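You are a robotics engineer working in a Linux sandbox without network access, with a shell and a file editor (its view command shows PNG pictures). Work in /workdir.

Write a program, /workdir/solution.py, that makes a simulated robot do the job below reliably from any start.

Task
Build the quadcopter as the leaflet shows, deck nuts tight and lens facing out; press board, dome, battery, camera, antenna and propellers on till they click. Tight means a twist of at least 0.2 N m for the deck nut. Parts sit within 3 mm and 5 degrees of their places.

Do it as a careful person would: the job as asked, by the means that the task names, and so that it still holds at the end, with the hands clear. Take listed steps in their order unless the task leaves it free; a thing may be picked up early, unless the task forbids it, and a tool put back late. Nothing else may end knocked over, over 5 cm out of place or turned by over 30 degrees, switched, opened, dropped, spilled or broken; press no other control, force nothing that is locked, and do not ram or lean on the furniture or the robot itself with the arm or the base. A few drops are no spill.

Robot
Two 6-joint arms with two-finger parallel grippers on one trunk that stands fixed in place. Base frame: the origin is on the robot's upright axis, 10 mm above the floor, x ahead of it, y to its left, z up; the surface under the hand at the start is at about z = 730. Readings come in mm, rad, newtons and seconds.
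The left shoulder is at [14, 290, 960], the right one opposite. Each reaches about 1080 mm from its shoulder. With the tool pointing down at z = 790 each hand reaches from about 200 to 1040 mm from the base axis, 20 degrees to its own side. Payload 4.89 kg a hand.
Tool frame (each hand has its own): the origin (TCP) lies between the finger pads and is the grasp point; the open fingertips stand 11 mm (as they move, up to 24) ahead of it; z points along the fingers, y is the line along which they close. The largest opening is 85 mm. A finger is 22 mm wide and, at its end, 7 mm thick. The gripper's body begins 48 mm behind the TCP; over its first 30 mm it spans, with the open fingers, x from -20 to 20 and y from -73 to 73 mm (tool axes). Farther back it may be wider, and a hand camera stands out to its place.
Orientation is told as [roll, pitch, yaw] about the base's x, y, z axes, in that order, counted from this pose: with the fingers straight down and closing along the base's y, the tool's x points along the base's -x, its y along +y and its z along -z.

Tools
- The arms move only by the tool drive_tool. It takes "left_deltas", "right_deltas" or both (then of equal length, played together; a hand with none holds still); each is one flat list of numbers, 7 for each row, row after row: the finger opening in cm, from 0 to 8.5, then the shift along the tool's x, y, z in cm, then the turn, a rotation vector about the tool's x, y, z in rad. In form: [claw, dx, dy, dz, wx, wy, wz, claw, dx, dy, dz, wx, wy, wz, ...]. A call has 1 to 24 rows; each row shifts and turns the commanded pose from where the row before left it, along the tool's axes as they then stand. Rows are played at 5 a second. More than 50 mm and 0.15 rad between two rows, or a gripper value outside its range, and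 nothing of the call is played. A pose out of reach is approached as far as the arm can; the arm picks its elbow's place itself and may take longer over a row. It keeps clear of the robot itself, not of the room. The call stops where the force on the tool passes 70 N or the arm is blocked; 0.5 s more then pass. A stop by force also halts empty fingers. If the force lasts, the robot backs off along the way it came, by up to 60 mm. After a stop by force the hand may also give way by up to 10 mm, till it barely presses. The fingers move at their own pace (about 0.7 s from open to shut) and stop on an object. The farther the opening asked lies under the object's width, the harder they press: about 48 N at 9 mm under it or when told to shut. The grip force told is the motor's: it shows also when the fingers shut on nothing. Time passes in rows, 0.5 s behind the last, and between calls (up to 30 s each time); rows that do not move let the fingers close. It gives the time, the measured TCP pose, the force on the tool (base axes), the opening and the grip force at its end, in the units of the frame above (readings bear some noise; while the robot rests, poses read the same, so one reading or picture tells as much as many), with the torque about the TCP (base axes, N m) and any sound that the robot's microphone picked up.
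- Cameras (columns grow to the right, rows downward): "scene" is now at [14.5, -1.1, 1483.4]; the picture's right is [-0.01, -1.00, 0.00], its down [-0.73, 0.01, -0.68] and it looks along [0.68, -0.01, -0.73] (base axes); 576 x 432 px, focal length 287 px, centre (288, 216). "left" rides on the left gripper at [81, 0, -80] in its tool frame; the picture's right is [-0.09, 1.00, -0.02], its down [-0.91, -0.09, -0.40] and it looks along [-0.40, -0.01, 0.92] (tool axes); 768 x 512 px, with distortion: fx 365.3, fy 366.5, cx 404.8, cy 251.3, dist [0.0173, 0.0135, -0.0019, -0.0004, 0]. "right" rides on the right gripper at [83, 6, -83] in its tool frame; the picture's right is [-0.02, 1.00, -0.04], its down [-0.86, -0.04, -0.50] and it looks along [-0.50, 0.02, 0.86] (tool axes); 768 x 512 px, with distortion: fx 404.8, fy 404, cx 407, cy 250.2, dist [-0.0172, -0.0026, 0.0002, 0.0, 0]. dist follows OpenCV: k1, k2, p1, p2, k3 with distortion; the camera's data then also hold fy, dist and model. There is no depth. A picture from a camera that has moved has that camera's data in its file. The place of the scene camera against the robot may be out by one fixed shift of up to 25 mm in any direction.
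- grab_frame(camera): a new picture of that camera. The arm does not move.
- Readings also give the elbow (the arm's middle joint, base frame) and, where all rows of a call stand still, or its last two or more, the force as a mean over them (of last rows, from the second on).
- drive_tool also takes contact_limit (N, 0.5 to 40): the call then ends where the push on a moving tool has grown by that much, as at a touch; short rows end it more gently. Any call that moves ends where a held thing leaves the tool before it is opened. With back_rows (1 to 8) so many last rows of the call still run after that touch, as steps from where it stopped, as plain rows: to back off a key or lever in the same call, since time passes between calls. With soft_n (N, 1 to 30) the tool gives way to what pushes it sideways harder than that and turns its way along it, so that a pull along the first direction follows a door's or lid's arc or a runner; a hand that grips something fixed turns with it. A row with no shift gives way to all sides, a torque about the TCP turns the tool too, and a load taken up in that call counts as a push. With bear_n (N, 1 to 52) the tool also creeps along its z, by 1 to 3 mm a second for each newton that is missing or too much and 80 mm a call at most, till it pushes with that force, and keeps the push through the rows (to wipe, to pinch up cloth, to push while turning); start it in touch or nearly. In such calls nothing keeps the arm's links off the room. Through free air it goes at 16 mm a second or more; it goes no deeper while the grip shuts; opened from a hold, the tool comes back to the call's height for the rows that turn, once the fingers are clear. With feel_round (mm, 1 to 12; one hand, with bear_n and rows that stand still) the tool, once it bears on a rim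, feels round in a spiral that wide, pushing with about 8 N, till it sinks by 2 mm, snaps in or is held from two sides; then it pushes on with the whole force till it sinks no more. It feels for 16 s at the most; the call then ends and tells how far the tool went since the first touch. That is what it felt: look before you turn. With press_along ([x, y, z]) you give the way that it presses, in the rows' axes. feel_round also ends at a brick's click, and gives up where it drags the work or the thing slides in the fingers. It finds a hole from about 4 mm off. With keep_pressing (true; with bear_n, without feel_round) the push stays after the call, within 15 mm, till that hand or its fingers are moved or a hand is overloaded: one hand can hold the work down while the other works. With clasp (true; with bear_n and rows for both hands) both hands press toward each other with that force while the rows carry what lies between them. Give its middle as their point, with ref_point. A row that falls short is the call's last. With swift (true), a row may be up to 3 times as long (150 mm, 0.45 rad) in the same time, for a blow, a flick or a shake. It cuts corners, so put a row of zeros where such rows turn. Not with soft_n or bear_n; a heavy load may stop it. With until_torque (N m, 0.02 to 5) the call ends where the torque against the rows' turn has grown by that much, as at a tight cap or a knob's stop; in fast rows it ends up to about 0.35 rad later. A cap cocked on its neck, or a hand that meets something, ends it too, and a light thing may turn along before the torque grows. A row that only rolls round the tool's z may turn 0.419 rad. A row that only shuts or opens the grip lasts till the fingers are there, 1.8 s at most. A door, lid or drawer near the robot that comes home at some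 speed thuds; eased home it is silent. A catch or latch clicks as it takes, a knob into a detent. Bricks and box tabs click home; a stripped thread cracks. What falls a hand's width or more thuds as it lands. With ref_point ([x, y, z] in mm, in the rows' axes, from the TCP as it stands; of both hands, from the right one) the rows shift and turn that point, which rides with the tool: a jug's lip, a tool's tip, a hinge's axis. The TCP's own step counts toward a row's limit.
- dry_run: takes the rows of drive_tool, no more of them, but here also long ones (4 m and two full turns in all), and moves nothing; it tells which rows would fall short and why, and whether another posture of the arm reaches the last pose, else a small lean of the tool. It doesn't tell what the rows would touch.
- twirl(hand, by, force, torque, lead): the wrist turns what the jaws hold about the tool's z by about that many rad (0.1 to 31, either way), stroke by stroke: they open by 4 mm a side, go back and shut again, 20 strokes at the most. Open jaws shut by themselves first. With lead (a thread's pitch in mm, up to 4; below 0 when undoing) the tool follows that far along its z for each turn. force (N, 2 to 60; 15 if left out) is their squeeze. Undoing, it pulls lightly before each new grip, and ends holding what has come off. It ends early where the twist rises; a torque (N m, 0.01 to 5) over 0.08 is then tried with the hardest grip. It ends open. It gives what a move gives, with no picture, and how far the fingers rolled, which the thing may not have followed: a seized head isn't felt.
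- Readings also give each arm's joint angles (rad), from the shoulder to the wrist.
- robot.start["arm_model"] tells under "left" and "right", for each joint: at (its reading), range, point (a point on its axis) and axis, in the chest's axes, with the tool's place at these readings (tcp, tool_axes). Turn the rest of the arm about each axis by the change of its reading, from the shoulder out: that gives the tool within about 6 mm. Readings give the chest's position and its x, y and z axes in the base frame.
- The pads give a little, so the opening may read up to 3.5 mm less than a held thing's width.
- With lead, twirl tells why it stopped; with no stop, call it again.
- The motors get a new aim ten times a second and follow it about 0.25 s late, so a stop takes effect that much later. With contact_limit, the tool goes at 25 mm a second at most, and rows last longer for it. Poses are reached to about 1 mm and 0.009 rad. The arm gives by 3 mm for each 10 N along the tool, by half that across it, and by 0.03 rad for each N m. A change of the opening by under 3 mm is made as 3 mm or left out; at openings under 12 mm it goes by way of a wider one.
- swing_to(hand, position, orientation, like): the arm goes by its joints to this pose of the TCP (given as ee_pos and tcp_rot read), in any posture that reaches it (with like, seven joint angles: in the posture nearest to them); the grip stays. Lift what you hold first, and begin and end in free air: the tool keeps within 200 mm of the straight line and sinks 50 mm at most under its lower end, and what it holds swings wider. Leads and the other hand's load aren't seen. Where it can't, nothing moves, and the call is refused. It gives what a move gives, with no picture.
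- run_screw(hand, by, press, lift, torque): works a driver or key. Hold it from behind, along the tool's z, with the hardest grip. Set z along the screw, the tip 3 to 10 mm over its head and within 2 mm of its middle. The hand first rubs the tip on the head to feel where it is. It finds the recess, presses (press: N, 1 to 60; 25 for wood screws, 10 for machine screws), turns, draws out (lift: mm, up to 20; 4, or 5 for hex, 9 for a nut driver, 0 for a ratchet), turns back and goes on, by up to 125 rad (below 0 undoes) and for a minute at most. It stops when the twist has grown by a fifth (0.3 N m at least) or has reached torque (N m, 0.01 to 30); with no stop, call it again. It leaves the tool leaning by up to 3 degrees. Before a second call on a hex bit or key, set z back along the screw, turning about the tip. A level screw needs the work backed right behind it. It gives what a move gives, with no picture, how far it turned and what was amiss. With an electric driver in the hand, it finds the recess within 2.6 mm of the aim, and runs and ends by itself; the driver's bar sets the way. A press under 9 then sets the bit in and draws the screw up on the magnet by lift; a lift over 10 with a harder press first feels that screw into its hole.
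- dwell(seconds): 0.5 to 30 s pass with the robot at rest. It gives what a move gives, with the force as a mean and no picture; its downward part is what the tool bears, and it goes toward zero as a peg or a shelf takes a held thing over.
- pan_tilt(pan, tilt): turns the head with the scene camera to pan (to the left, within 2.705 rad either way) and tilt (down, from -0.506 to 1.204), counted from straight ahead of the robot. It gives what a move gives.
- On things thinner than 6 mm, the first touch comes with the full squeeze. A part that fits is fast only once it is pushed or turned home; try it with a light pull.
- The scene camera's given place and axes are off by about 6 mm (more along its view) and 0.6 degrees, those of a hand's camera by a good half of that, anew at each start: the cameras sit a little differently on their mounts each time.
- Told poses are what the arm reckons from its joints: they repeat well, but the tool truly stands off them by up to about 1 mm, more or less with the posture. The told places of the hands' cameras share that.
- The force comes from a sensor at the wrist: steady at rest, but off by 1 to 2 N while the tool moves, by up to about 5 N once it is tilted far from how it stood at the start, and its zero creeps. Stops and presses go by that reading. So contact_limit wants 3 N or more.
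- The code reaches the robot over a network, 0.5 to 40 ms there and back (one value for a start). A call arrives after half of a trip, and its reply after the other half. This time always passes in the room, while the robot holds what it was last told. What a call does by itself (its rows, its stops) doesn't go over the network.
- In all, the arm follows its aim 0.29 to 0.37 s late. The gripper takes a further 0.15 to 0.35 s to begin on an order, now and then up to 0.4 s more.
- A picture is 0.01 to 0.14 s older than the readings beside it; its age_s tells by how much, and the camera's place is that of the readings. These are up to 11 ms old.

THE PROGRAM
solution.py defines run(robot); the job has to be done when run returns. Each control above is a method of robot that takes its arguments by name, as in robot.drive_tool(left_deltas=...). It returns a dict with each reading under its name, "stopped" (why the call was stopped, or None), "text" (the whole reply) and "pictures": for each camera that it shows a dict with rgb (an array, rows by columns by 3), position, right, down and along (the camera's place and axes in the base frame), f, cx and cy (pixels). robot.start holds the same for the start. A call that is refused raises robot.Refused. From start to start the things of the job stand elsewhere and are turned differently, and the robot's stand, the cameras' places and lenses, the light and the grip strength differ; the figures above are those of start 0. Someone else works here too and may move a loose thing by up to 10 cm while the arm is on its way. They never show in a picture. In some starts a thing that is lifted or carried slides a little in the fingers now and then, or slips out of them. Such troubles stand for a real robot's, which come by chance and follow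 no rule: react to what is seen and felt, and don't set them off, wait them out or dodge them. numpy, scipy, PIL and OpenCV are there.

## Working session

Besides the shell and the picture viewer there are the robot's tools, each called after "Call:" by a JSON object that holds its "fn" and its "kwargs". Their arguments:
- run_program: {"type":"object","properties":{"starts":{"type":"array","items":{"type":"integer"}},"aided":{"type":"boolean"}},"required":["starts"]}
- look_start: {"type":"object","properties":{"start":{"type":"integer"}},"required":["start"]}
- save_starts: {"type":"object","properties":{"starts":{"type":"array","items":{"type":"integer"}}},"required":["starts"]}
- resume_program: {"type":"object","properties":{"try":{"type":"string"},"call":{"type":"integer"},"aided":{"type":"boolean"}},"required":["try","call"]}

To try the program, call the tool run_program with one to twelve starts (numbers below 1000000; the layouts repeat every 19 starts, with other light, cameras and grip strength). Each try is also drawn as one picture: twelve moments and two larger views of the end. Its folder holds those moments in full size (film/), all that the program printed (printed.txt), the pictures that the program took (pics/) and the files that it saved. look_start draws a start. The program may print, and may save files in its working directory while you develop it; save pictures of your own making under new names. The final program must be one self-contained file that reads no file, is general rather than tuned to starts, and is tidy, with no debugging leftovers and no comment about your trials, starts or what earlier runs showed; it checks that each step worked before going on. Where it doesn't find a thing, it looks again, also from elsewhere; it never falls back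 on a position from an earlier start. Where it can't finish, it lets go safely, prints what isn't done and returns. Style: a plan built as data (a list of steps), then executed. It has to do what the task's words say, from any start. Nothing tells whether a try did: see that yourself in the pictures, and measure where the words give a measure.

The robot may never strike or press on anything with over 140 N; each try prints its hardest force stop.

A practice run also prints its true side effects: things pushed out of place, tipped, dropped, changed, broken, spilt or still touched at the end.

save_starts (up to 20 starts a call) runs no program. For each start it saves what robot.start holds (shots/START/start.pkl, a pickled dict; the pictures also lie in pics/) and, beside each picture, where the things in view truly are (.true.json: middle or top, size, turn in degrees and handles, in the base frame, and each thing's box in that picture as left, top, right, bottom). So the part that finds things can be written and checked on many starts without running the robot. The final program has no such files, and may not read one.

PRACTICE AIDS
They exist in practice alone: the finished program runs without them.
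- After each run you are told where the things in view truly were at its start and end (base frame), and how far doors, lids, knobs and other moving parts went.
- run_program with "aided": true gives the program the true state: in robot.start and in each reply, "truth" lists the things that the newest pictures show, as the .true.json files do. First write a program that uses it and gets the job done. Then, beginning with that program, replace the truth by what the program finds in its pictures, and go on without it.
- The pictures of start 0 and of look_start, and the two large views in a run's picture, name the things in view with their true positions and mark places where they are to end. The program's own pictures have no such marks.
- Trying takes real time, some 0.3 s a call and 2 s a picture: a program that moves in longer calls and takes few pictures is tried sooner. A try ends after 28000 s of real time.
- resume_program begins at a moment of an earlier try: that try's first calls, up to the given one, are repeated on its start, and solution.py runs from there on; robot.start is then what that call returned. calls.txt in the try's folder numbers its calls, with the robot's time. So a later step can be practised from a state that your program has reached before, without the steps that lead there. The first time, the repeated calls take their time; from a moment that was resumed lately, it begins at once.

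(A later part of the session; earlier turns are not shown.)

```bash
cd /workdir && cat src/c_view.py src/d_table.py
```

```text
# ----------------------------------------------------------------------------
# Pictures, and fitting shapes to their edges
# ----------------------------------------------------------------------------


def sample(image, pixels, mode=cv2.INTER_LINEAR):
    """The image's values at pixels of any array shape; zero outside it."""
    flat = np.asarray(pixels, np.float32).reshape(-1, 2)
    padded = np.resize(flat, (-(-len(flat) // 1024), 1024, 2))
    values = cv2.remap(image, padded, None, mode).reshape(-1, *image.shape[2:])
    return values[:len(flat)].reshape(pixels.shape[:-1] + image.shape[2:])


class View:
    """One picture with its camera's pose, and the bodies (shape, pose, swell) that block the sight."""

    def __init__(self, picture, correction=np.eye(4)):
        self.rgb = np.ascontiguousarray(picture["rgb"], np.float32)
        u, _, v = np.linalg.svd(np.column_stack([picture["right"], picture["down"], picture["along"]]))
        self.told = shift(*picture["position"])
        self.told[:3, :3] = u @ v
        self.pose = self.told @ correction
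        self.focal = np.array([picture["f"], picture.get("fy", picture["f"])])
        self.centre = np.array([picture["cx"], picture["cy"]])
        self.lens = np.asarray(picture.get("dist", np.zeros(5)), float)
        self.blockers = []
        self.fields = {}

    @property
    def eye(self):
        return self.pose[:3, 3]

    def project(self, points, camera=None):
        local = apply(inverse(self.pose if camera is None else camera), points)
        depth = np.maximum(local[..., 2], 1.0)
        x, y = np.clip(local[..., 0] / depth, -1.6, 1.6), np.clip(local[..., 1] / depth, -1.2, 1.2)
        k1, k2, p1, p2, k3 = self.lens
        r2 = x * x + y * y
        radial = 1 + r2 * (k1 + r2 * (k2 + r2 * k3))
        bent = (x * radial + 2 * p1 * x * y + p2 * (r2 + 2 * x * x), y * radial + p1 * (r2 + 2 * y * y) + 2 * p2 * x * y)
        return np.stack(bent, -1) * self.focal + self.centre

    def rays(self, pixels):
        straight = cv2.undistortPoints(((pixels - self.centre) / self.focal)[:, None], np.eye(3), self.lens)[:, 0]
        return np.c_[straight, np.ones(len(straight))] @ self.pose[:3, :3].T

    def sees(self, points, others=(), border=4):
        """Which points are inside the picture and not behind a blocker or one of the other bodies."""
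        pixels = self.project(points)
        seen = ((pixels > border) & (pixels < np.array(self.rgb.shape[1::-1]) - 1 - border)).all(-1)
        for shape, pose, swell in [*self.blockers, *others]:
            if seen.any():
                back = inverse(pose)
                seen[seen] = ~shape.hides(apply(back, points[seen]), apply(back, self.eye), swell)
        return seen

    def open_sight(self):
        """For every fourth pixel, 1 where no blocker is in the way."""
        rows, columns = self.rgb.shape[:2]
        pixels = np.stack(np.meshgrid(np.arange(0, columns, 4), np.arange(0, rows, 4)), -1)
        far = self.eye + 1000 * self.rays(pixels.reshape(-1, 2))
        return self.sees(far).reshape(pixels.shape[:2]).astype(np.float32)

    def edges_of(self, shape, pose, others=()):
        index = shape.seen_edges(apply(inverse(pose), self.eye))
        return index[self.sees(apply(pose, shape.points[index]), others)]

    def trace(self, shape, pose, index):
        """Pixels of a shape's edge points, and the edges' normals in the picture."""
        pixels = self.project(apply(pose, shape.points[index]))
        along = unit(self.project(apply(pose, shape.points[index] + 0.1 * shape.tangents[index])) - pixels)
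        return pixels, np.c_[-along[:, 1], along[:, 0]]

    def edge_field(self, blur):
        """Cosine and sine of twice the edge normal's angle, scaled by the edge's (saturating) strength."""
        if blur not in self.fields:
            if blur:
                self.fields[blur] = cv2.GaussianBlur(self.edge_field(0), (0, 0), blur)
            else:
                smooth = cv2.GaussianBlur(self.rgb, (0, 0), 0.6)
                gx, gy = (cv2.Scharr(smooth, -1, dx, 1 - dx, scale=1 / 32) for dx in (1, 0))
                xx, xy, yy = (gx * gx).mean(2), (gx * gy).mean(2), (gy * gy).mean(2)
                strength = xx + yy
                level = 0.5 * (strength + cv2.dilate(strength, np.ones((3, 3)))) + 25
                self.fields[0] = np.dstack([xx - yy, 2 * xy]) / level[..., None]
        return self.fields[blur]

    def agreement(self, pixels, normals, blur=0):
        """From -1 to 1: how well the picture's edges run along the given ones."""
        values = sample(self.edge_field(blur), pixels)
        return values[..., 0] * (normals[:, 0] ** 2 - normals[:, 1] ** 2) + values[..., 1] * 2 * normals.prod(1)

    def nearest_edges(self, pixels, normals, reach):
        """For each pixel, the offset along its normal to the likeliest edge, and a confidence from 0 to 1."""
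        steps = np.arange(-reach - 1.5, reach + 1.75, 0.5)
        along = np.c_[normals[:, 1], -normals[:, 0]]
        grid = pixels[:, None] + normals[:, None] * steps[:, None]
        profile = sum(sample(self.rgb, grid + side * along[:, None], cv2.INTER_CUBIC) for side in (-1, 0, 1)) / 3
        slope = np.sqrt(((profile[:, 3:] - profile[:, :-3]) ** 2).mean(2)) / 1.5
        places = steps[1:-4] + 0.75
        before, peak, after = slope[:, :-2], slope[:, 1:-1], slope[:, 2:]
        merit = np.where((peak >= before) & (peak > after), np.sqrt(peak) * np.exp(-(places / reach) ** 2), 0)
        best = np.arange(len(pixels)), merit.argmax(1)
        bend = np.minimum(before[best] + after[best] - 2 * peak[best], -1e-6)
        offset = places[best[1]] + 0.25 * np.clip((before[best] - after[best]) / bend, -1, 1)
        return offset, (merit[best] > 0) * peak[best] ** 2 / (peak[best] ** 2 + 64)


@dataclass
class Match:
    """Edge points of a shape, and the lines in one picture on which they should lie."""
    view: View
    index: np.ndarray
    points: np.ndarray
    targets: np.ndarray
    normals: np.ndarray
    weights: np.ndarray

    @classmethod
    def find(cls, view, shape, pose, reach, others=()):
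        index = view.edges_of(shape, pose, others)
        if len(index) < 6:
            return None
        pixels, normals = view.trace(shape, pose, index)
        offset, confidence = view.nearest_edges(pixels, normals, reach)
        targets = pixels + offset[:, None] * normals
        return cls(view, index, shape.points[index], targets, normals, confidence * shape.weights[index])

    def misses(self, points, camera=None):
        return ((self.view.project(points, camera) - self.targets) * self.normals).sum(1)


def gauss_newton(misses, weights, guess, spread, slack):
    """Minimise the misses (pixels), toning down those over the slack, with a prior of the given spread about zero."""
    for _ in range(3):
        miss = misses(guess)
        rates = np.column_stack([(misses(guess + 1e-4 * step) - miss) / 1e-4 for step in np.eye(len(guess))])
        trust = weights ** 2 / (1 + (miss / slack) ** 2)
        guess = guess - np.linalg.solve((rates.T * trust) @ rates + np.diag(spread ** -2.0), (rates.T * trust) @ miss + guess / spread ** 2)
    return guess


def about(pivot, six):
    """The motion that shifts along and turns about the pivot's axes."""
    return pivot @ nudge(six) @ inverse(pivot)


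def pivot_of(shape, pose, axes=None):
    pivot = np.eye(4) if axes is None else axes.copy()
    pivot[:3, 3] = apply(pose, shape.middle)
    return pivot


def align(views, shape, pose, span, step, swing=0.0, others=(), axes=None):
    """Search a grid of shifts along the axes' x and y, and turns about their z, for the best edge agreement."""
    pivot = pivot_of(shape, pose, axes)
    offsets = np.arange(-np.ceil(span / step), np.ceil(span / step) + 1) * step
    grid = np.stack(np.meshgrid(offsets, offsets), -1).reshape(-1, 2).astype(np.float32)
    turns = int(np.ceil(swing * shape.radius / step / 1.5))
    seen = [(view, view.edges_of(shape, pose, others)) for view in views]
    seen = [(view, index[::1 + len(index) // 300]) for view, index in seen if len(index) > 5]
    best = -np.inf, pose
    for angle in np.linspace(-swing, swing, 2 * turns + 1) if seen else ():
        turned = about(pivot, [0, 0, 0, 0, 0, angle]) @ pose
        total = 0
        for view, index in seen:
            pixels, normals = view.trace(shape, turned, index)
            points = apply(turned, shape.points[index])
            rates = np.stack([view.project(points + pivot[:3, k]) - pixels for k in (0, 1)]).astype(np.float32)
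            moved = pixels.astype(np.float32) + np.tensordot(grid, rates, 1)
            blur = int(np.clip(round(0.45 * step * float(norm(rates).mean())), 0, 3))
            total = total + view.agreement(moved, normals, blur).sum(1)
        if total.max() > best[0]:
            best = total.max(), about(pivot, [*grid[total.argmax()], 0, 0, 0, angle]) @ pose
    return best[1]


def refine(views, bodies, spread, reaches=(3, 2, 1.5), others=(), axes=None, prior=None):
    """Move rigidly joined bodies (shape, pose) onto the pictures' edges and give the first one's pose.
    The spread is the uncertainty of the prior pose, along and about the axes."""
    shape, pose = bodies[0]
    prior = pose if prior is None else prior
    pivot = pivot_of(shape, prior, axes)
    start = inverse(pivot) @ pose @ inverse(prior) @ pivot
    six = np.r_[start[:3, 3], rotvec(start)]
    bodies = [(body, prior @ inverse(pose) @ place) for body, place in bodies]
    spread = np.asarray(spread, float)
    for reach in reaches:
        moved = [(body, about(pivot, six) @ place, -0.1) for body, place in bodies]
        matches = [(Match.find(view, body, moved[k][1], reach, [*others, *moved[:k], *moved[k + 1:]]), place)
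                   for view in views for k, (body, place) in enumerate(bodies)]
        matches = [(match, apply(place, match.points)) for match, place in matches if match]
        if not matches:
            break

        def misses(trial):
            motion = about(pivot, trial)
            return np.concatenate([match.misses(apply(motion, points)) for match, points in matches])

        six = gauss_newton(misses, np.concatenate([match.weights for match, _ in matches]), six, spread, reach / 3)
    return about(pivot, six) @ prior


def edge_score(views, shape, pose, others=()):
    """Mean agreement of the shape's visible edges with the pictures; zero if too little of it is in sight."""
    values = []
    for view in views:
        index = view.edges_of(shape, pose, others)
        if len(index) > 12:
            values.append(view.agreement(*view.trace(shape, pose, index)))
    return float(np.concatenate(values).mean()) if values else 0.0


# ----------------------------------------------------------------------------
# The table top as a grid of cells
# ----------------------------------------------------------------------------

CELL = 2.0
GRID = np.stack(np.meshgrid(np.arange(260, 1020, CELL), np.arange(-780, 780, CELL), indexing="ij"), -1)


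def disc(radius):
    return cv2.getStructuringElement(cv2.MORPH_ELLIPSE, (2 * round(radius / CELL) + 1,) * 2)


def morph(mask, operation, radius):
    return cv2.morphologyEx(mask.astype(np.uint8), operation, disc(radius)) > 0


def distances(mask):
    """How far each cell lies outside the mask; negative inside it."""
    outside, inside = (cv2.distanceTransform(part.astype(np.uint8), cv2.DIST_L2, 5) for part in (~mask, mask))
    return CELL * np.clip(outside - inside, -500, 500)


def cells(points):
    """Column and row in the grid."""
    return ((np.asarray(points)[..., :2] - GRID[0, 0]) / CELL)[..., ::-1]


def paint(layer, points, value=1):
    """Fill the convex outline of the points."""
    cv2.fillConvexPoly(layer, cv2.convexHull(np.int32(cells(points).round())), value)
    return layer


def patches(mask, least, most=np.inf):
    """The places of the cells of each connected patch whose area lies between the bounds."""
    _, labels, stats, _ = cv2.connectedComponentsWithStats(mask.astype(np.uint8), connectivity=4)
    areas = stats[:, cv2.CC_STAT_AREA] * CELL ** 2
    return [labels == k for k in np.flatnonzero((areas > least) & (areas < most)) if k]


class Sheet:
    """A picture laid flat on the table, its colours balanced against the grey of the mat."""

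    def __init__(self, view, z):
        self.view, self.z = view, z
        points = np.dstack([GRID, np.full(GRID.shape[:2], z)])
        pixels = view.project(points)
        steep = norm(GRID - view.eye[:2]) < 1.6 * (view.eye[2] - z)
        self.seen = steep & (sample(view.open_sight(), pixels / 4) > 0.99)
        rgb = sample(cv2.GaussianBlur(view.rgb, (0, 0), 0.9), pixels) + 4
        greyish = self.seen & (rgb.min(2) > np.maximum(50, 0.75 * rgb.max(2)))
        rgb /= np.median(rgb[greyish], axis=0) if greyish.any() else 128
        self.hue, self.saturation, self.light = cv2.split(cv2.cvtColor(rgb, cv2.COLOR_RGB2HSV))
        level = np.log(rgb.mean(2))
        slope = np.hypot(*(cv2.Sobel(level, -1, dx, 1 - dx, scale=1 / 8) for dx in (1, 0)))
        self.marked = self.seen & ((self.saturation > 0.09) | (slope > 0.06))
        plain = patches(morph(self.seen & ~self.marked, cv2.MORPH_OPEN, 6), 0)
        self.bare = max(plain, key=np.sum, default=np.zeros_like(self.seen))

    def tinted(self, hue, width, saturation):
        return self.seen & (np.abs((self.hue - hue + 180) % 360 - 180) < width) & (self.saturation > saturation) & (self.light > 0.3)

    def behind(self, points):
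        """The places on the table that some points hide."""
        eye = self.view.eye
        return eye + (points - eye) * (eye[2] - self.z) / np.maximum(eye[2] - points[:, 2:], 10)

    def place(self, patch, height):
        """Where the middle of a patch lies if it shows something at that height."""
        eye = self.view.eye
        return eye[:2] + (GRID[patch].mean(0) - eye[:2]) * (1 - height / (eye[2] - self.z))
```

```bash
cd /workdir && cat src/e_find.py src/e_hunt.py
```

```text
# ----------------------------------------------------------------------------
# Finding the frame in uncalibrated pictures, and calibrating a camera on it
# ----------------------------------------------------------------------------


def levelled(pose, z=None):
    return shift(*pose[:2, 3], pose[2, 3] if z is None else z) @ turn(z=heading(pose))


@cache
def sized_frame(scale):
    return Shape(*frame_solids(), scale)


def size_up(view, pose, span, swing):
    """The frame's edge score, scale and pose as they appear in one picture."""
    def fit(scale, near, *search):
        place = align([view], sized_frame(scale), near, *search)
        return edge_score([view], sized_frame(scale), place), scale, place

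    _, scale, pose = best(fit(scale, pose, span, 2.5, swing) for scale in np.arange(84, 110, 3) / 100)
    _, scale, pose = best(fit(round(scale + step / 100, 2), pose, 3, 0.75, 0.03) for step in range(-3, 4))
    pose = refine([view], [(sized_frame(scale), pose)], (3, 3, 3, 0.01, 0.01, 0.05))
    return edge_score([view], sized_frame(scale), pose), scale, pose


def best(fits):
    return max(fits, key=lambda fit: fit[0], default=None)


def in_sight(views, shape, pose, share=0.9):
    """The views that show most of a body, the nearest first."""
    points = apply(pose, shape.points[::1 + len(shape.points) // 60])
    return sorted((view for view in views if view.sees(points).mean() >= share), key=lambda view: norm(view.eye - points.mean(0)))


def spot_frame(views, z):
    """The frame's rough pose, or None: it is a long grey thing with bare mat around it."""
    sheets = [Sheet(view, z) for view in views]
    seen = np.maximum(sum(sheet.seen for sheet in sheets), 1).astype(np.float32)
    bare = [morph(sheet.bare, cv2.MORPH_OPEN, 14) for sheet in sheets]
    grey = sum(sheet.seen & ~free & (sheet.saturation < 0.25) for sheet, free in zip(sheets, bare)) / seen
    bare = sum(bare) / seen
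    offsets = GRID[:131, :131] - GRID[65, 65]
    angles, likeness = np.arange(18) * np.pi / 18, []
    for angle in angles:
        along, across = np.moveaxis(np.abs(offsets @ turn(z=angle)[:2, :2]), 2, 0)
        outside = np.maximum(along - 90, across - 33)
        zones = (grey, outside < 0), (bare, (outside > 10) & (outside < 30))
        likeness.append(sum(cv2.filter2D(layer, -1, zone / zone.sum()) for layer, zone in zones))
    likeness = np.array(likeness)
    for _ in range(5):
        k, row, column = np.unravel_index(likeness.argmax(), likeness.shape)
        likeness[:, norm(GRID - GRID[row, column]) < 30] = 0
        middle = shift(*GRID[row, column], z) @ turn(z=angles[k])
        found = best(size_up(view, middle @ turn(z=angle) @ shift(11), 28, 0.2)
                     for view in in_sight(views, sized_frame(1.0), middle, 0.75)[:3] for angle in (0, np.pi))
        dbg("frame fit", found and found[0])  #DBG
        if found and found[0] > 0.3:
            return levelled(found[2])
    return None


def calibrate(views, pose):
    """From one camera's pictures of the frame: the correction of the camera's told pose, the frame's pose,
    the kit's scale and the worst picture's edge score."""
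    _, scales, placed = zip(*(size_up(view, pose, 25, 0.06) for view in views))
    shapes = [sized_frame(scale) for scale in scales]
    spread = np.array([4, 4, 4, 0.01, 0.01, 0.01, 20, 20, 20, 0.0005, 0.0005, 0.2, 0.1])
    guess = np.zeros(13)
    for reach, slack in ((2, 20), (4, 1.5), (3, 1), (2, 0.6), (2, 0.6), (1.5, 0.5)):
        matches = [Match.find(view, shape, place, reach) for view, shape, place in zip(views, shapes, placed)]
        if not all(matches):
            return np.eye(4), pose, 1.0, 0.0

        def misses(trial):
            moved, correction = pose @ nudge(trial[6:12]), nudge(trial)
            return np.concatenate([match.misses(apply(moved, match.points * (1 + trial[12]) / scale), match.view.told @ correction)
                                   for match, scale in zip(matches, scales)])

        guess = gauss_newton(misses, 0.3 * np.concatenate([match.weights for match in matches]), guess, spread, slack)
        scale, place = 1 + guess[12], pose @ nudge(guess[6:12])
        scales, shapes, placed = zip(*[(scale, Shape(*frame_solids(), scale), place)] * len(views))
        for view in views:
            view.pose = view.told @ nudge(guess)
    return nudge(guess), place, scale, min(edge_score([view], shapes[0], place) for view in views)


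# ----------------------------------------------------------------------------
# What lies where
# ----------------------------------------------------------------------------

CLUTTER_HEIGHT, BOX_HEIGHT, WALL_HEIGHT = 42.0, 60.0, 280.0
WALL_SLOPE = 0.2  # the leaflet stands recede with height
SURE, FAIR, FAINT = 0.8, 0.55, 0.38  # edge scores, as shares of a kind's usual one
RESTING = (8, 8, 0.001, 1e-5, 1e-5, 0.2)  # how far a pose may be off its guess
LEANING = (8, 8, 2, 0.05, 0.05, 0.2)
UP = np.array([0.0, 0.0, 1.0])


@dataclass(eq=False)
class Part:
    kind: Kind
    shape: Shape
    pose: np.ndarray
    rests: bool = True  # on the bare table, so that its height and tilt are known
    score: float = 1.0

    @property
    def middle(self):
        return apply(self.pose, self.shape.middle)

    @property
    def upright(self):
        return self.rests and tilt(self.pose) < 1

    def body(self, swell=0.5):
        return self.shape, self.pose, swell

    def distance(self, points):
        return self.shape.distance(apply(inverse(self.pose), points))


class Table:
    """The mat, the things on it that are not of the kit, and the kit's parts."""

    def __init__(self, z, scale):
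        self.z, self.scale = z, scale
        self.shapes = {kind: Shape(*kind.solids, scale) for kind in (FRAME, *LOOSE)}
        self.parts = []
        self.mat = np.zeros(GRID.shape[:2], bool)
        self.wall = self.clutter = self.boxes = distances(self.mat)

    def rested(self, kind, pose):
        """The pose, raised or lowered till the part touches the table."""
        return shift(z=self.z - apply(pose, self.shapes[kind].corners)[:, 2].min()) @ pose

    def patch_of(self, kind):
        return self.scale * np.array([kind.patch[0], 0, kind.patch[1]])

    def around(self, place, *but):
        return [part for part in self.parts if part not in but and norm(part.middle[:2] - place[:2]) < 130 + part.shape.radius]

    def covered(self, sheet, margin, parts=None):
        """The cells that parts, by default all known ones, hide in a picture."""
        layer = np.zeros(self.mat.shape, np.uint8)
        for part in self.parts if parts is None else parts:
            for solid in part.shape.solids:
                corners = apply(part.pose, solid)
                paint(layer, np.vstack([corners, sheet.behind(corners)]) if margin else sheet.behind(corners))
        return morph(layer, cv2.MORPH_DILATE, margin)

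    def outline(self, sheets):
        """Find the mat's extent, and the wall of leaflet stands behind it."""
        seen = sum(sheet.seen for sheet in sheets)
        bare = morph(sum(sheet.bare for sheet in sheets) > 0.5 * seen, cv2.MORPH_CLOSE, 4)
        free = morph(bare | (sum(self.covered(sheet, 14) & sheet.seen for sheet in sheets) > 0.4 * seen), cv2.MORPH_OPEN, 20)
        behind = ~np.maximum.accumulate(free[::-1], axis=0)[::-1] & (GRID[..., 0] > 760)
        self.mat = paint(np.zeros(self.mat.shape, np.uint8), GRID[morph(bare, cv2.MORPH_OPEN, 20)]) > 0
        self.wall = distances(morph(behind & (self.mat[GRID[:, 0, 0] > 760].any(0) | (seen == 0)), cv2.MORPH_CLOSE, 50))

    def chart(self, sheets):
        """Mark what is neither bare mat nor a known part."""
        bare = sum(sheet.bare for sheet in sheets)
        unknown = [sheet.marked & ~self.covered(sheet, 8) for sheet in sheets]
        purple = sum(sheet.tinted(*PURPLE) & marked for sheet, marked in zip(sheets, unknown))
        self.clutter = distances(morph(morph((sum(unknown) > bare) & self.mat, cv2.MORPH_OPEN, 4), cv2.MORPH_CLOSE, 6))
        self.boxes = distances(morph(purple > bare, cv2.MORPH_OPEN, 16))

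    def room(self, points):
        """How far each point stays from the things that are not of the kit."""
        height, places = points[:, 2] - self.z, np.clip(cells(points), 0, np.array(self.mat.shape[::-1]) - 1)
        wall = np.maximum(sample(self.wall, places) + WALL_SLOPE * height, height - WALL_HEIGHT)
        things = [np.maximum(sample(layer, places), height - top) for layer, top in ((self.clutter, CLUTTER_HEIGHT), (self.boxes, BOX_HEIGHT))]
        return np.min([wall / 3, *things], axis=0)

    def seeds(self, kind, sheet):
        """Places in a picture where an unknown thing has about the colour and size of this kind."""
        _, height, area, _ = kind.patch
        if kind.tint:
            mask = morph(morph(sheet.tinted(*kind.tint), cv2.MORPH_CLOSE, 6) & ~self.covered(sheet, 2), cv2.MORPH_OPEN, 2)
        else:
            mask = sheet.seen & self.mat & ~morph(sheet.bare, cv2.MORPH_OPEN, 10) & ~self.covered(sheet, 4)
            mask = morph(mask & ~morph(sheet.saturation > 0.2, cv2.MORPH_DILATE, 2), cv2.MORPH_OPEN, 0.2 * area ** 0.5)
        places = [sheet.place(patch, height) for patch in patches(mask, 0.3 * area, 2.6 * area)]
        near = (morph(self.mat, cv2.MORPH_DILATE, 6) & (self.wall > -60)).astype(np.float32)
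        return [place for place in places if sample(near, cells(place)[None])[0] > 0.5]

    def leads(self, kinds, sheets):
        """Places where parts of these kinds may lie, from the likeliest on."""
        hints = [place for kind in set(kinds) for sheet in sheets for place in self.seeds(kind, sheet)]
        hints += 3 * [GRID[patch].mean(0) for patch in patches(self.clutter < 0, 100, 8000)]
        leads = []
        while hints:
            near = max((norm(hints - place) < 12 for place in hints), key=np.sum)
            leads.append(np.array(hints)[near].mean(0))
            hints = [place for place in hints if near.sum() > 1 and norm(place - leads[-1]) > 60]
        return leads

    def guesses(self, kind, place, rests):
        """Poses in which the kind's patch lies at a place, each with the range of turns that it stands for."""
        for rest in rests:
            folds = kind.folds if abs(rest[2, 2]) > 0.9 else 1
            count = max(1, 12 // folds) if folds else 1
            for k in range(count):
                pose = shift(*place) @ turn(z=k * np.pi / 6) @ rest @ shift(*-self.patch_of(kind))
                yield self.rested(kind, pose), np.pi / 12 * (folds > 0)

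    def settle(self, part, views):
        """The part with its pose refined; if it lies about as it would on the bare table, it is taken to lie just so."""
        others = [other.body() for other in self.around(part.middle)]
        pose, rests, free = part.pose, False, part.kind.leans or not part.rests
        if free:
            pose = refine(views, [(part.shape, pose)], LEANING, others=others)
        lean = min((swivel(pose[:3, :3] @ rest[2, :3], UP) for rest in part.kind.rests), key=norm)
        resting = self.rested(part.kind, about(pivot_of(part.shape, pose), [0, 0, 0, *lean]) @ pose)
        if not free or norm(apply(resting, part.shape.corners) - apply(pose, part.shape.corners)).max() < 2.5:
            pose, rests = refine(views, [(part.shape, resting)], RESTING, others=others), True
        if part.kind is BOARD and len(views) > 2:
            pose = pose @ self.lettering(pose, views)
        return replace(part, pose=pose, rests=rests, score=edge_score(views, part.shape, pose, others) / part.kind.crisp)

    def lettering(self, pose, views):
        """The quarter turns that point the board's x at its lettering; its print is then palest toward -y."""
        spots = self.scale * lathe([(radius, 8.6) for radius in range(7, 13)], sides=60)
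        colours = [sample(view.rgb, view.project(apply(pose, spots))) + 1 for view in views]
        x, y, _ = min((colour[:, 1] / colour[:, 2] for colour in colours), key=np.mean) @ spots
        dbg("lettering", np.degrees(np.arctan2(x, -y)), np.hypot(x, y))  #DBG
        return turn(z=np.pi / 2 * round(np.arctan2(x, -y) / (np.pi / 2)))

    def follow(self, part, views, span=5.0, swing=0.06, least=FAIR):
        """Update a part's pose from new pictures. False if they do not show it near where it was."""
        self.parts.remove(part)
        others = [other.body() for other in self.around(part.middle)]
        pose = align(views, part.shape, part.pose, span, 1.5 + span / 50, swing, others) if span > 5 else part.pose
        found = self.settle(replace(part, pose=align(views, part.shape, pose, min(span, 5), 1, 0.06, others)), views)
        self.parts.append(part)
        dbg("follow", part.kind.name, found.score, P6(inverse(part.pose) @ found.pose), found.rests)  #DBG
        if found.score > least:
            part.pose, part.rests = found.pose, found.rests
        return found.score > least

    def shows(self, view, part):
        """False if a part is in full sight and yet the picture has no trace of it."""
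        others = [other.body() for other in self.around(part.middle, part)]
        return len(view.edges_of(part.shape, part.pose, others)) < 40 or edge_score([view], part.shape, part.pose, others) > 0.1

    def likeness(self, part, sheets):
        """The part's score, lessened where its outline lacks its colour or lies over bare mat."""
        outlines = [self.covered(sheet, 0, [part]) & sheet.seen for sheet in sheets]
        size = max(1, sum(outline.sum() for outline in outlines))
        bare = sum((morph(sheet.bare, cv2.MORPH_OPEN, 14) & outline).sum() for sheet, outline in zip(sheets, outlines))
        tints = [sheet.tinted(*part.kind.tint) if part.kind.tint else sheet.saturation < 0.2 for sheet in sheets]
        tinted = sum((tint & outline).sum() for tint, outline in zip(tints, outlines))
        share = max(1, tinted) / size / part.kind.patch[3]
        beneath = apply(part.pose, self.patch_of(part.kind))[2] < part.middle[2] - 8
        return float(part.score * min(1.0, 2.2 * share + 0.8 * beneath, 2.2 / share) - 2 * max(0.0, bare / size - 0.15))

    def identify(self, kind, place, sheets):
        """The part of this kind that fits the pictures best near a place."""
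        shape = self.shapes[kind]
        around = np.vstack([ring(share * shape.radius, self.z + 10, place, 8) for share in (0.3, 0.9, 1.5)])
        sheets = sorted(sheets, key=lambda sheet: norm(sheet.view.eye - around[0]) * (4 - 3 * sheet.view.sees(around).mean()))[:3]
        views = [sheet.view for sheet in sheets]
        poses = [align(views[:2], shape, pose, 12, 2, swing) for pose, swing in self.guesses(kind, place, kind.rests + kind.leans)]
        poses = sorted(poses, key=lambda pose: -edge_score(views, shape, pose))[:3]
        fits = [self.settle(Part(kind, shape, align(views, shape, pose, 2, 0.7, 0.04)), views) for pose in poses]
        return max((replace(part, score=self.likeness(part, sheets)) for part in fits), key=lambda part: part.score)

    def spot(self, wanted, sheets):
        """Add parts of the wanted kinds (one entry for each part) that the pictures show: sure fits first, then fair ones."""
        wanted, fair = list(wanted), []

        def admit(part):
            if part.kind in wanted and all(norm(part.middle - other.middle) > 14 for other in self.parts):
                wanted.remove(part.kind)
                self.parts.append(part)

        for kind in dict.fromkeys(wanted):
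            seeds = [place for sheet in sheets for place in self.seeds(kind, sheet)]
            for _ in range(12):
                if not seeds or kind not in wanted:
                    break
                near = max((norm(seeds - place) < 9 for place in seeds), key=np.sum)
                part = self.identify(kind, np.array(seeds)[near].mean(0), sheets)
                CANDS.append(part)  #DBG
                seeds = list(np.array(seeds)[~near])
                if part.score > SURE:
                    admit(part)
                elif part.score > FAIR:
                    fair.append(part)
        for part in sorted(fair, key=lambda part: -part.score):
            admit(part)


# ----------------------------------------------------------------------------
# Hunting for a part that may lie any way up, on or under other things
# ----------------------------------------------------------------------------

DIRECTIONS = 8
FLIPS = Rotation.create_group("O")


def distance_maps(size, pixels, angles):
    """For each direction, every pixel's distance to the nearest given one whose edge normal points about that way."""
    maps = np.ones((DIRECTIONS, *size), np.uint8)
    for k in range(DIRECTIONS):
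        columns, rows = pixels[np.cos(2 * (angles - k * np.pi / DIRECTIONS)) > 0.72].round().astype(int).T
        maps[k, rows, columns] = 0
    return np.array([cv2.distanceTransform(layer, cv2.DIST_L2, 3) for layer in maps])


def direction_of(angles):
    return np.round(angles * DIRECTIONS / np.pi).astype(int) % DIRECTIONS


@cache
def aspects(shape):
    """Directions all round a shape; for each, some edge points that are seen from there, and their relative number."""
    height = np.linspace(-1, 1, 240)
    angle = 2.4 * np.arange(240)
    directions = np.c_[np.sqrt(1 - height ** 2)[:, None] * np.c_[np.cos(angle), np.sin(angle)], height]
    seen = [shape.seen_edges(shape.middle + 220 * direction) for direction in directions]
    counts = np.sqrt([len(index) for index in seen])
    return directions, np.array([index[np.arange(36) * len(index) // 36] for index in seen]), counts / counts.mean()


class Hunt:
    """Close pictures of one place, and their edges that the known parts do not account for."""

    def __init__(self, table, views, place):
        self.table, self.views = table, views
        self.sheets = [Sheet(view, table.z) for view in views]
        self.near = table.around(place)
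        self.others = [part.body() for part in self.near]
        self.maps = [self.unexplained(view) for view in views]
        steps = np.arange(-132, 133, 4.0)
        self.space = np.stack(np.meshgrid(place[0] + steps, place[1] + steps, table.z + np.arange(4, 84, 4)), -1).reshape(-1, 3)
        self.random = np.random.default_rng(0)

    def unexplained(self, view):
        cosine, sine = np.moveaxis(view.edge_field(0), 2, 0)
        rows, columns = np.nonzero((np.hypot(cosine, sine) > 0.55) & (cv2.resize(view.open_sight(), cosine.shape[::-1]) > 0.99))
        angles = np.arctan2(sine, cosine)[rows, columns] / 2
        new = np.ones(len(rows), bool)
        for shape, pose, _ in self.others:
            pixels, normals = view.trace(shape, pose, view.edges_of(shape, pose))
            new &= distance_maps(cosine.shape, pixels, np.arctan2(normals[:, 1], normals[:, 0]))[direction_of(angles), rows, columns] > 3.5
        return distance_maps(cosine.shape, np.c_[columns, rows][new], angles[new])

    def votes(self, kind):
        """For each point of the space, how likely the kind's patch lies there, by new edges and by colour or paleness."""
        blur, edges, colour = max(6.0, 0.3 * kind.patch[2] ** 0.5), [], []
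        for sheet, maps in zip(self.sheets, self.maps):
            grey = sheet.seen & ~sheet.bare & (sheet.saturation < 0.25)
            tinted, pale = sheet.tinted(*kind.tint) if kind.tint else grey, grey & (sheet.light > 1.2)
            layers = np.float32(np.dstack([tinted, tinted if kind.tint and kind.patch[3] > 0.5 else pale]))
            colour.append(sample(cv2.GaussianBlur(layers, (0, 0), blur / CELL), cells(sheet.behind(self.space))))
            edges.append(sample(cv2.GaussianBlur(np.float32(maps.min(0) < 2), (0, 0), 2 * blur), sheet.view.project(self.space)))
        votes = (np.sqrt(edges).mean(0)[:, None] * np.sqrt(colour).mean(0) ** 2).astype(float) ** 4 + 1e-30
        return (votes / votes.sum(0)).mean(1)

    def merits(self, shape, turns, middles, slack):
        """How well the shape's edges lie on unexplained ones, for many poses at once."""
        directions, templates, weights = aspects(shape)
        backs, total = turns.as_matrix().transpose(0, 2, 1), 0
        for view, maps in zip(self.views, self.maps):
            aspect = (turns.apply(view.eye - middles, inverse=True) @ directions.T).argmax(1)
            points = (shape.points - shape.middle)[templates[aspect]] @ backs + middles[:, None]
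            pixels = view.project(points)
            along = view.project(points + 0.1 * shape.tangents[templates[aspect]] @ backs) - pixels
            columns, rows = np.moveaxis(np.clip(pixels.round(), 0, np.array(maps.shape[:0:-1]) - 1).astype(int), 2, 0)
            misses = maps[direction_of(np.arctan2(along[..., 0], -along[..., 1])), rows, columns]
            total = total + weights[aspect] * np.maximum(0, 1 - misses / slack).mean(1)
        hull = (shape.corners - shape.middle)[::1 + len(shape.corners) // 60]
        return total / len(self.views) - 0.02 * np.maximum(0, self.table.z - middles[:, 2] - (backs[:, :, 2] @ hull.T).min(1))

    def breed(self, kind, shape):
        """Likely poses: of many random ones the best are varied, less and less, and thinned out."""
        random = self.random
        headings = Rotation.from_rotvec(UP * random.uniform(-np.pi, np.pi, (8000, 1)))
        turns = Rotation.from_rotvec(random.normal(0, 0.2, (8000, 3))) * headings * FLIPS[random.integers(24, size=8000)]
        middles = random.choice(self.space, 8000, p=self.votes(kind)) + turns.apply(shape.middle - self.table.patch_of(kind))
        merits = self.merits(shape, turns, middles, 14)
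        for count, step in zip((300, 200, 120, 80, 50, 30, 20, 12, 6), (4, 3.5, 3, 2.5, 2, 1.5, 1, 0.7, 0.5)):
            parents = np.repeat(self.fittest(kind, turns, middles, merits, count), 2400 // count)
            changes = random.normal(0, step, (2400, 6)) * (np.diff(parents, prepend=-1) == 0)[:, None] * random.uniform(0.3, 1.2, (2400, 1))
            flipped = changes.any(1) & (random.random(2400) < 0.2)
            flips = Rotation.from_rotvec(FLIPS.as_rotvec()[random.integers(24, size=2400)] * flipped[:, None])
            turns, middles = Rotation.from_rotvec(changes[:, 3:] / shape.radius * 1.5) * turns[parents] * flips, middles[parents] + changes[:, :3]
            merits = self.merits(shape, turns, middles, 2 + 2.5 * step)
            chosen = merits.reshape(count, -1).argmax(1) + np.arange(count) * (2400 // count)
            turns, middles, merits = turns[chosen], middles[chosen], merits[chosen]
        return [nudge(np.r_[middle, spin]) @ shift(*-shape.middle) for middle, spin in zip(middles, turns.as_rotvec())]

    @staticmethod
    def fittest(kind, turns, middles, merits, count):
        """Indices of the best poses; one that is much like a better one counts for less."""
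        order = np.argsort(-merits)[:600]
        axes = turns[order].as_matrix()
        traits = np.c_[middles[order] / 12, axes[:, :, 2] * 2, axes[:, :, 0] * 2 * (kind.folds == 1)]
        rivals = np.tril(norm(traits[:, None] - traits) < 1, -1).sum(1)
        return order[np.argsort(-merits[order] / (1 + rivals) ** 0.4)[:count]]

    def judge(self, kind, shape, pose):
        """The part fitted to the pictures near a pose, and its merit. It scores less if it floats or sinks into things."""
        pose = refine(self.views, [(shape, pose)], (3, 3, 3, 0.15, 0.15, 0.15), others=self.others)
        points = apply(pose, shape.points)
        gap = min([points[:, 2].min() - self.table.z] + [other.distance(points).min() for other in self.near])
        score = edge_score(self.views, shape, pose, self.others) / kind.crisp - np.interp(gap, (-8, -1.5, 1, 3), (1, 0, 0, 0.12))
        part = Part(kind, shape, pose, False, score)
        part.score = self.table.likeness(part, self.sheets)
        return part.score * sum(len(view.edges_of(shape, pose, self.others)) for view in self.views) ** 0.25, part

    def find(self, kind, shape):
        """The best fit of a part, or None if there is no fair one."""
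        fits = []
        for attempt in range(4):
            fits += [self.judge(kind, shape, pose) for pose in self.breed(kind, shape)]
            part = best(fits)[1]
            if attempt and part.score > SURE:
                break
        dbg("HUNT", kind.name, part.middle, [(round(m, 2), round(p.score, 2), round(np.degrees(tilt(p.pose)))) for m, p in sorted(fits, key=lambda f: -f[0])[:8]])  #DBG
        return part if part.score > FAIR else None
```

```bash
cd /workdir && cat src/f_hand.py
```

```text
# ----------------------------------------------------------------------------
# The hands
# ----------------------------------------------------------------------------

DOWN = np.diag([-1.0, 1.0, -1.0, 1.0])
WIDE = 85.0
GIVE = np.array([0.17, 0.17, 0.38])  # mm per newton, along the tool's axes


class Setback(Exception):
    """Something did not go as planned; the step is tried afresh."""


def fingertip(opening):
    """How far the fingertips stand ahead of the TCP."""
    return float(np.interp(opening, [0, 20, 30, 40, 50, 60, 70, 85], [23.6, 23.6, 23.1, 22.1, 20.7, 18.7, 16.1, 10.8]))


@cache
def gripper(opening):
    tip, half = fingertip(opening), opening / 2
    solids = [lathe([(38, -280), (38, -90)], sides=12), np.vstack([oblong(16, 42, -90), oblong(16, 42, -70), oblong(16, 22, -48)])]
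    for sign in SIGNS:
        solids.append(block(11, 3.3, tip - 38, tip, (0, sign * (half + 3.3))))
        solids.append(block(9, 3.2, tip - 42, tip - 6.5, (0, sign * (half + 9.8))))
        link = [(half, tip - 38), (half + 13, tip - 39), (half + 29, tip - 44), (half + 31, tip - 55),
                (62 + 0.2 * half, -62 - 0.6 * half), (8, -70)]
        solids.append(np.array([(x, sign * y, z) for x in (-18, 18) for y, z in link]))
    return Shape(solids, pitch=4)


class Chain:
    """An arm's kinematics."""

    def __init__(self, model, chest):
        self.used = np.flatnonzero(norm(np.array(model["axis"])) > 0.5)
        self.at, self.limits = np.array(model["at"])[self.used], np.array(model["range"])[self.used]
        self.points = apply(chest, np.array(model["point"])[self.used])
        self.axes = unit(np.array(model["axis"])[self.used] @ chest[:3, :3].T)
        self.tool = chest @ shift(*model["tcp"]) @ turn(*rotvec(np.array(model["tool_axes"]).T))

    def forward(self, joints):
        motion, points, axes = np.eye(4), [], []
        for point, axis, angle in zip(self.points, self.axes, joints - self.at):
            points.append(apply(motion, point))
            axes.append(motion[:3, :3] @ axis)
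            step = turn(*axis * angle)
            step[:3, 3] = point - step[:3, :3] @ point
            motion = motion @ step
        return motion @ self.tool, np.array(points), np.array(axes)

    def solve(self, pose):
        """Joint angles for a tool pose in the posture that the arm works in, or None if that is out of easy reach."""
        joints = self.at.copy()
        for _ in range(30):
            tool, points, axes = self.forward(joints)
            error = np.r_[(pose[:3, 3] - tool[:3, 3]) / 400, np.cross(tool[:3, 2], pose[:3, 2])]
            if norm(error) < 1e-3:
                break
            rates = np.c_[np.cross(axes, tool[:3, 3] - points) / 400, axes].T
            step = rates.T @ np.linalg.solve(rates @ rates.T + 1e-3 * np.eye(6), error)
            joints += step * min(1.0, 0.5 / np.abs(step).max())
        else:
            return None
        joints[-1] = wrap(joints[-1] + heading(inverse(tool) @ pose) * np.sign(axes[-1] @ tool[:3, 2]))
        inside = ((joints > self.limits[:, 0] + 0.1) & (joints < self.limits[:, 1] - 0.1)).all()
        return joints if inside and np.sin(joints[2]) > 0.3 and np.sin(joints[4]) > 0.4 else None


class Hand:
    """One arm with its gripper and camera."""

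    def __init__(self, robot, side, sign):
        self.robot, self.side, self.sign, self.reply = robot, side, sign, robot.start
        self.chain = Chain(robot.start["arm_model"][side], shift(*robot.start["chest position"]))
        self.parking = shift(330, sign * 560, 1020) @ DOWN
        self.aim = self.pose
        self.opening = WIDE
        self.correction = np.eye(4)
        self.mounts = [inverse(self.pose) @ View(robot.start["pictures"][side]).told]
        self.heard = ""
        self.held = None  # a part, with its pose in the tool's axes
        self.held_width = 0.0
        self.slipped = None  # a part that has left the fingers, with its pose at that moment
        self.steadying = False  # it holds the frame down for the other hand

    def reading(self, name):
        return np.array(self.reply[f"{self.side}_{name}"], float)

    @property
    def pose(self):
        angles = Rotation.from_euler("xyz", self.reading("tcp_rot")).as_rotvec()
        return shift(*self.reading("ee_pos")) @ turn(*angles) @ DOWN

    @property
    def width(self):
        return float(self.reading("grip_width"))

    @property
    def wrist(self):
        """The last joint's angle, counted about the tool's z."""
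        return self.reading("joint angles")[-1] * np.sign(self.chain.axes[-1] @ self.chain.tool[:3, 2])

    @property
    def force(self):
        return self.reading("ft_force")

    @property
    def twist(self):
        return self.reading("torque")[2]

    @property
    def mount(self):
        """The camera's told pose in the tool's axes."""
        mean = np.mean(self.mounts[:12], axis=0)
        return shift(*mean[:3, 3]) @ turn(*rotvec(mean))

    def outline(self, opening):
        """Points on the gripper and its camera, in the tool's axes."""
        return np.vstack([gripper(round(opening)).points, apply(self.mount, block(22, 22, -35, 3))])

    def take(self, reply):
        self.reply = reply
        self.heard += f" {reply.get('heard', '')}"
        dbg_reply(self, reply)  #DBG
        return reply["stopped"]

    def drive(self, poses, opening=None, rest=0, **options):
        """Play tool poses, one for each row, and some rows of rest. Gives the reason if the move was stopped."""
        if opening is not None:
            self.opening = float(np.clip(opening, 0, WIDE))
        poses = list(poses) or [self.aim]
        poses += poses[-1:] * rest
        stopped = None
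        for chunk in np.array_split(poses, -(-len(poses) // 24)):
            rows = []
            for pose in chunk:
                step = inverse(self.aim) @ pose
                rows += [self.opening / 10, *step[:3, 3] / 10, *rotvec(step)]
                self.aim = pose
            stopped = self.take(self.robot.drive_tool(**{f"{self.side}_deltas": [float(x) for x in rows]}, **options))
            if stopped:
                break
        if stopped or "bear_n" in options or "soft_n" in options:
            self.resync()
        elif norm(self.force) < 2.5:
            miss = inverse(self.aim) @ self.pose
            self.aim = self.aim @ nudge(np.r_[miss[:3, 3] * (norm(miss[:3, 3]) > 1.1), rotvec(miss) * (norm(rotvec(miss)) > 0.01)])
        if self.held and (self.width < 0.5 * self.held_width or "left the tool" in (stopped or "")):
            self.slipped = self.part_with()
            raise Setback(f"the {self.slipped.kind.name} has slipped out of the fingers")
        return stopped

    def part_with(self):
        """Count the hand as empty. Gives the part that it held, with its pose in the room."""
        part, self.held = self.held, None
        return replace(part, pose=self.pose @ part.pose, rests=True)

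    def resync(self):
        """Take the commanded pose from the readings, allowing for how far the arm gives."""
        push = -self.pose[:3, :3].T @ self.force
        self.aim = self.pose @ shift(*GIVE * push * (norm(push) > 4))

    def line(self, pose, speed=200.0, **options):
        """Move straight to a tool pose, at a speed in mm a second."""
        start = self.aim
        spin = rotvec(inverse(start) @ pose)
        way = pose[:3, 3] - start[:3, 3]
        rows = int(max(1, np.ceil(max(norm(way) * 5 / speed, norm(spin) / 0.14))))
        return self.drive([shift(*way * t) @ start @ turn(*spin * t) for t in np.arange(1, rows + 1) / rows], **options)

    def feel(self, pose, speed=25.0):
        """Move straight to a tool pose but stop at a touch. Gives how far short that has left the tool."""
        for _ in range(2):
            if self.line(pose, speed, rest=1, contact_limit=4):
                return apart(self.pose, pose)[0]
            if apart(self.aim, pose)[0] < 1:
                break
        return 0.0

    def back_off(self, distance):
        return self.line(self.aim @ shift(z=-distance), 60)

    def rise(self, height, speed=60.0):
        return self.line(shift(z=height) @ self.aim, speed)

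    def roll(self, wrist, rate=0.4, **options):
        """Turn about the tool's z, by so many rad a row, till the wrist stands as told."""
        angle = wrist - self.wrist
        return self.drive([self.aim @ turn(z=t) for t in np.linspace(0, angle, 2 + int(abs(angle) / rate))[1:]], **options)

    def bearing(self, force):
        """Options for bearing down. The push leans toward the shoulder, since the arm gives outward under it."""
        inward = unit((self.chain.points[0] - self.aim[:3, 3]) * [1, 1, 0])
        return {"bear_n": force, "press_along": [float(x) for x in unit(0.13 * inward - UP) @ self.aim[:3, :3]]}

    def bear(self, force, rows=4, **options):
        self.drive([], rest=rows, **self.bearing(force), **options)

    def ease(self):
        """End a push."""
        if norm(self.force) > 15:
            self.bear(2)
        self.line(self.pose, rest=1)

    def grip(self, opening):
        self.drive([], opening, rest=3)

    def route(self, pose, height, bow):
        """Tool poses that go up to a height, across with the joints' own turn and a bow toward the robot, and to a pose."""
        goal = self.chain.solve(pose)
        if goal is None:
            raise Setback("a pose is out of reach")
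        now = self.reading("joint angles")[self.chain.used]
        first, last = (shift(z=max(0.0, height - end[2, 3])) @ end for end in (self.aim, pose))
        misses = [rotvec(inverse(self.chain.forward(joints)[0]) @ end) for joints, end in ((now, first), (goal, last))]
        fine = [shift(z=z) @ self.aim for z in np.arange(0, first[2, 3] - self.aim[2, 3], 3.0)]
        for angle in np.linspace(0, np.pi, int(3 + max(apart(first, last)[0] / 3 + bow, np.abs(goal - now).sum() / 0.015))):
            t = (1 - np.cos(angle)) / 2
            between = self.chain.forward(now + t * (goal - now))[0] @ turn(*(1 - t) * misses[0] + t * misses[1])
            between[:3, 3] = (1 - t) * first[:3, 3] + t * last[:3, 3] - [bow * np.sin(angle), 0, 0]
            fine.append(between)
        fine += [shift(z=z) @ pose for z in np.arange(0, last[2, 3] - pose[2, 3], 3.0)[::-1]]
        rows = [self.aim]
        for here, ahead in zip(fine, fine[1:]):
            distance, angle = apart(rows[-1], ahead)
            if distance > 45 or angle > 0.145 or abs(ahead[2, 3] - rows[-1][2, 3]) > 25:
                rows.append(here)
        return rows[1:] + [pose]

    def look(self):
        view = View(self.robot.grab_frame(camera=self.side)["pictures"][self.side], self.correction)
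        self.mounts.append(inverse(self.pose) @ view.told)
        view.tool = view.told @ inverse(self.mount)
        view.blockers = [(gripper(round(self.width)), view.tool, 1.0)]
        dbg_view(self, view)  #DBG
        return view
```

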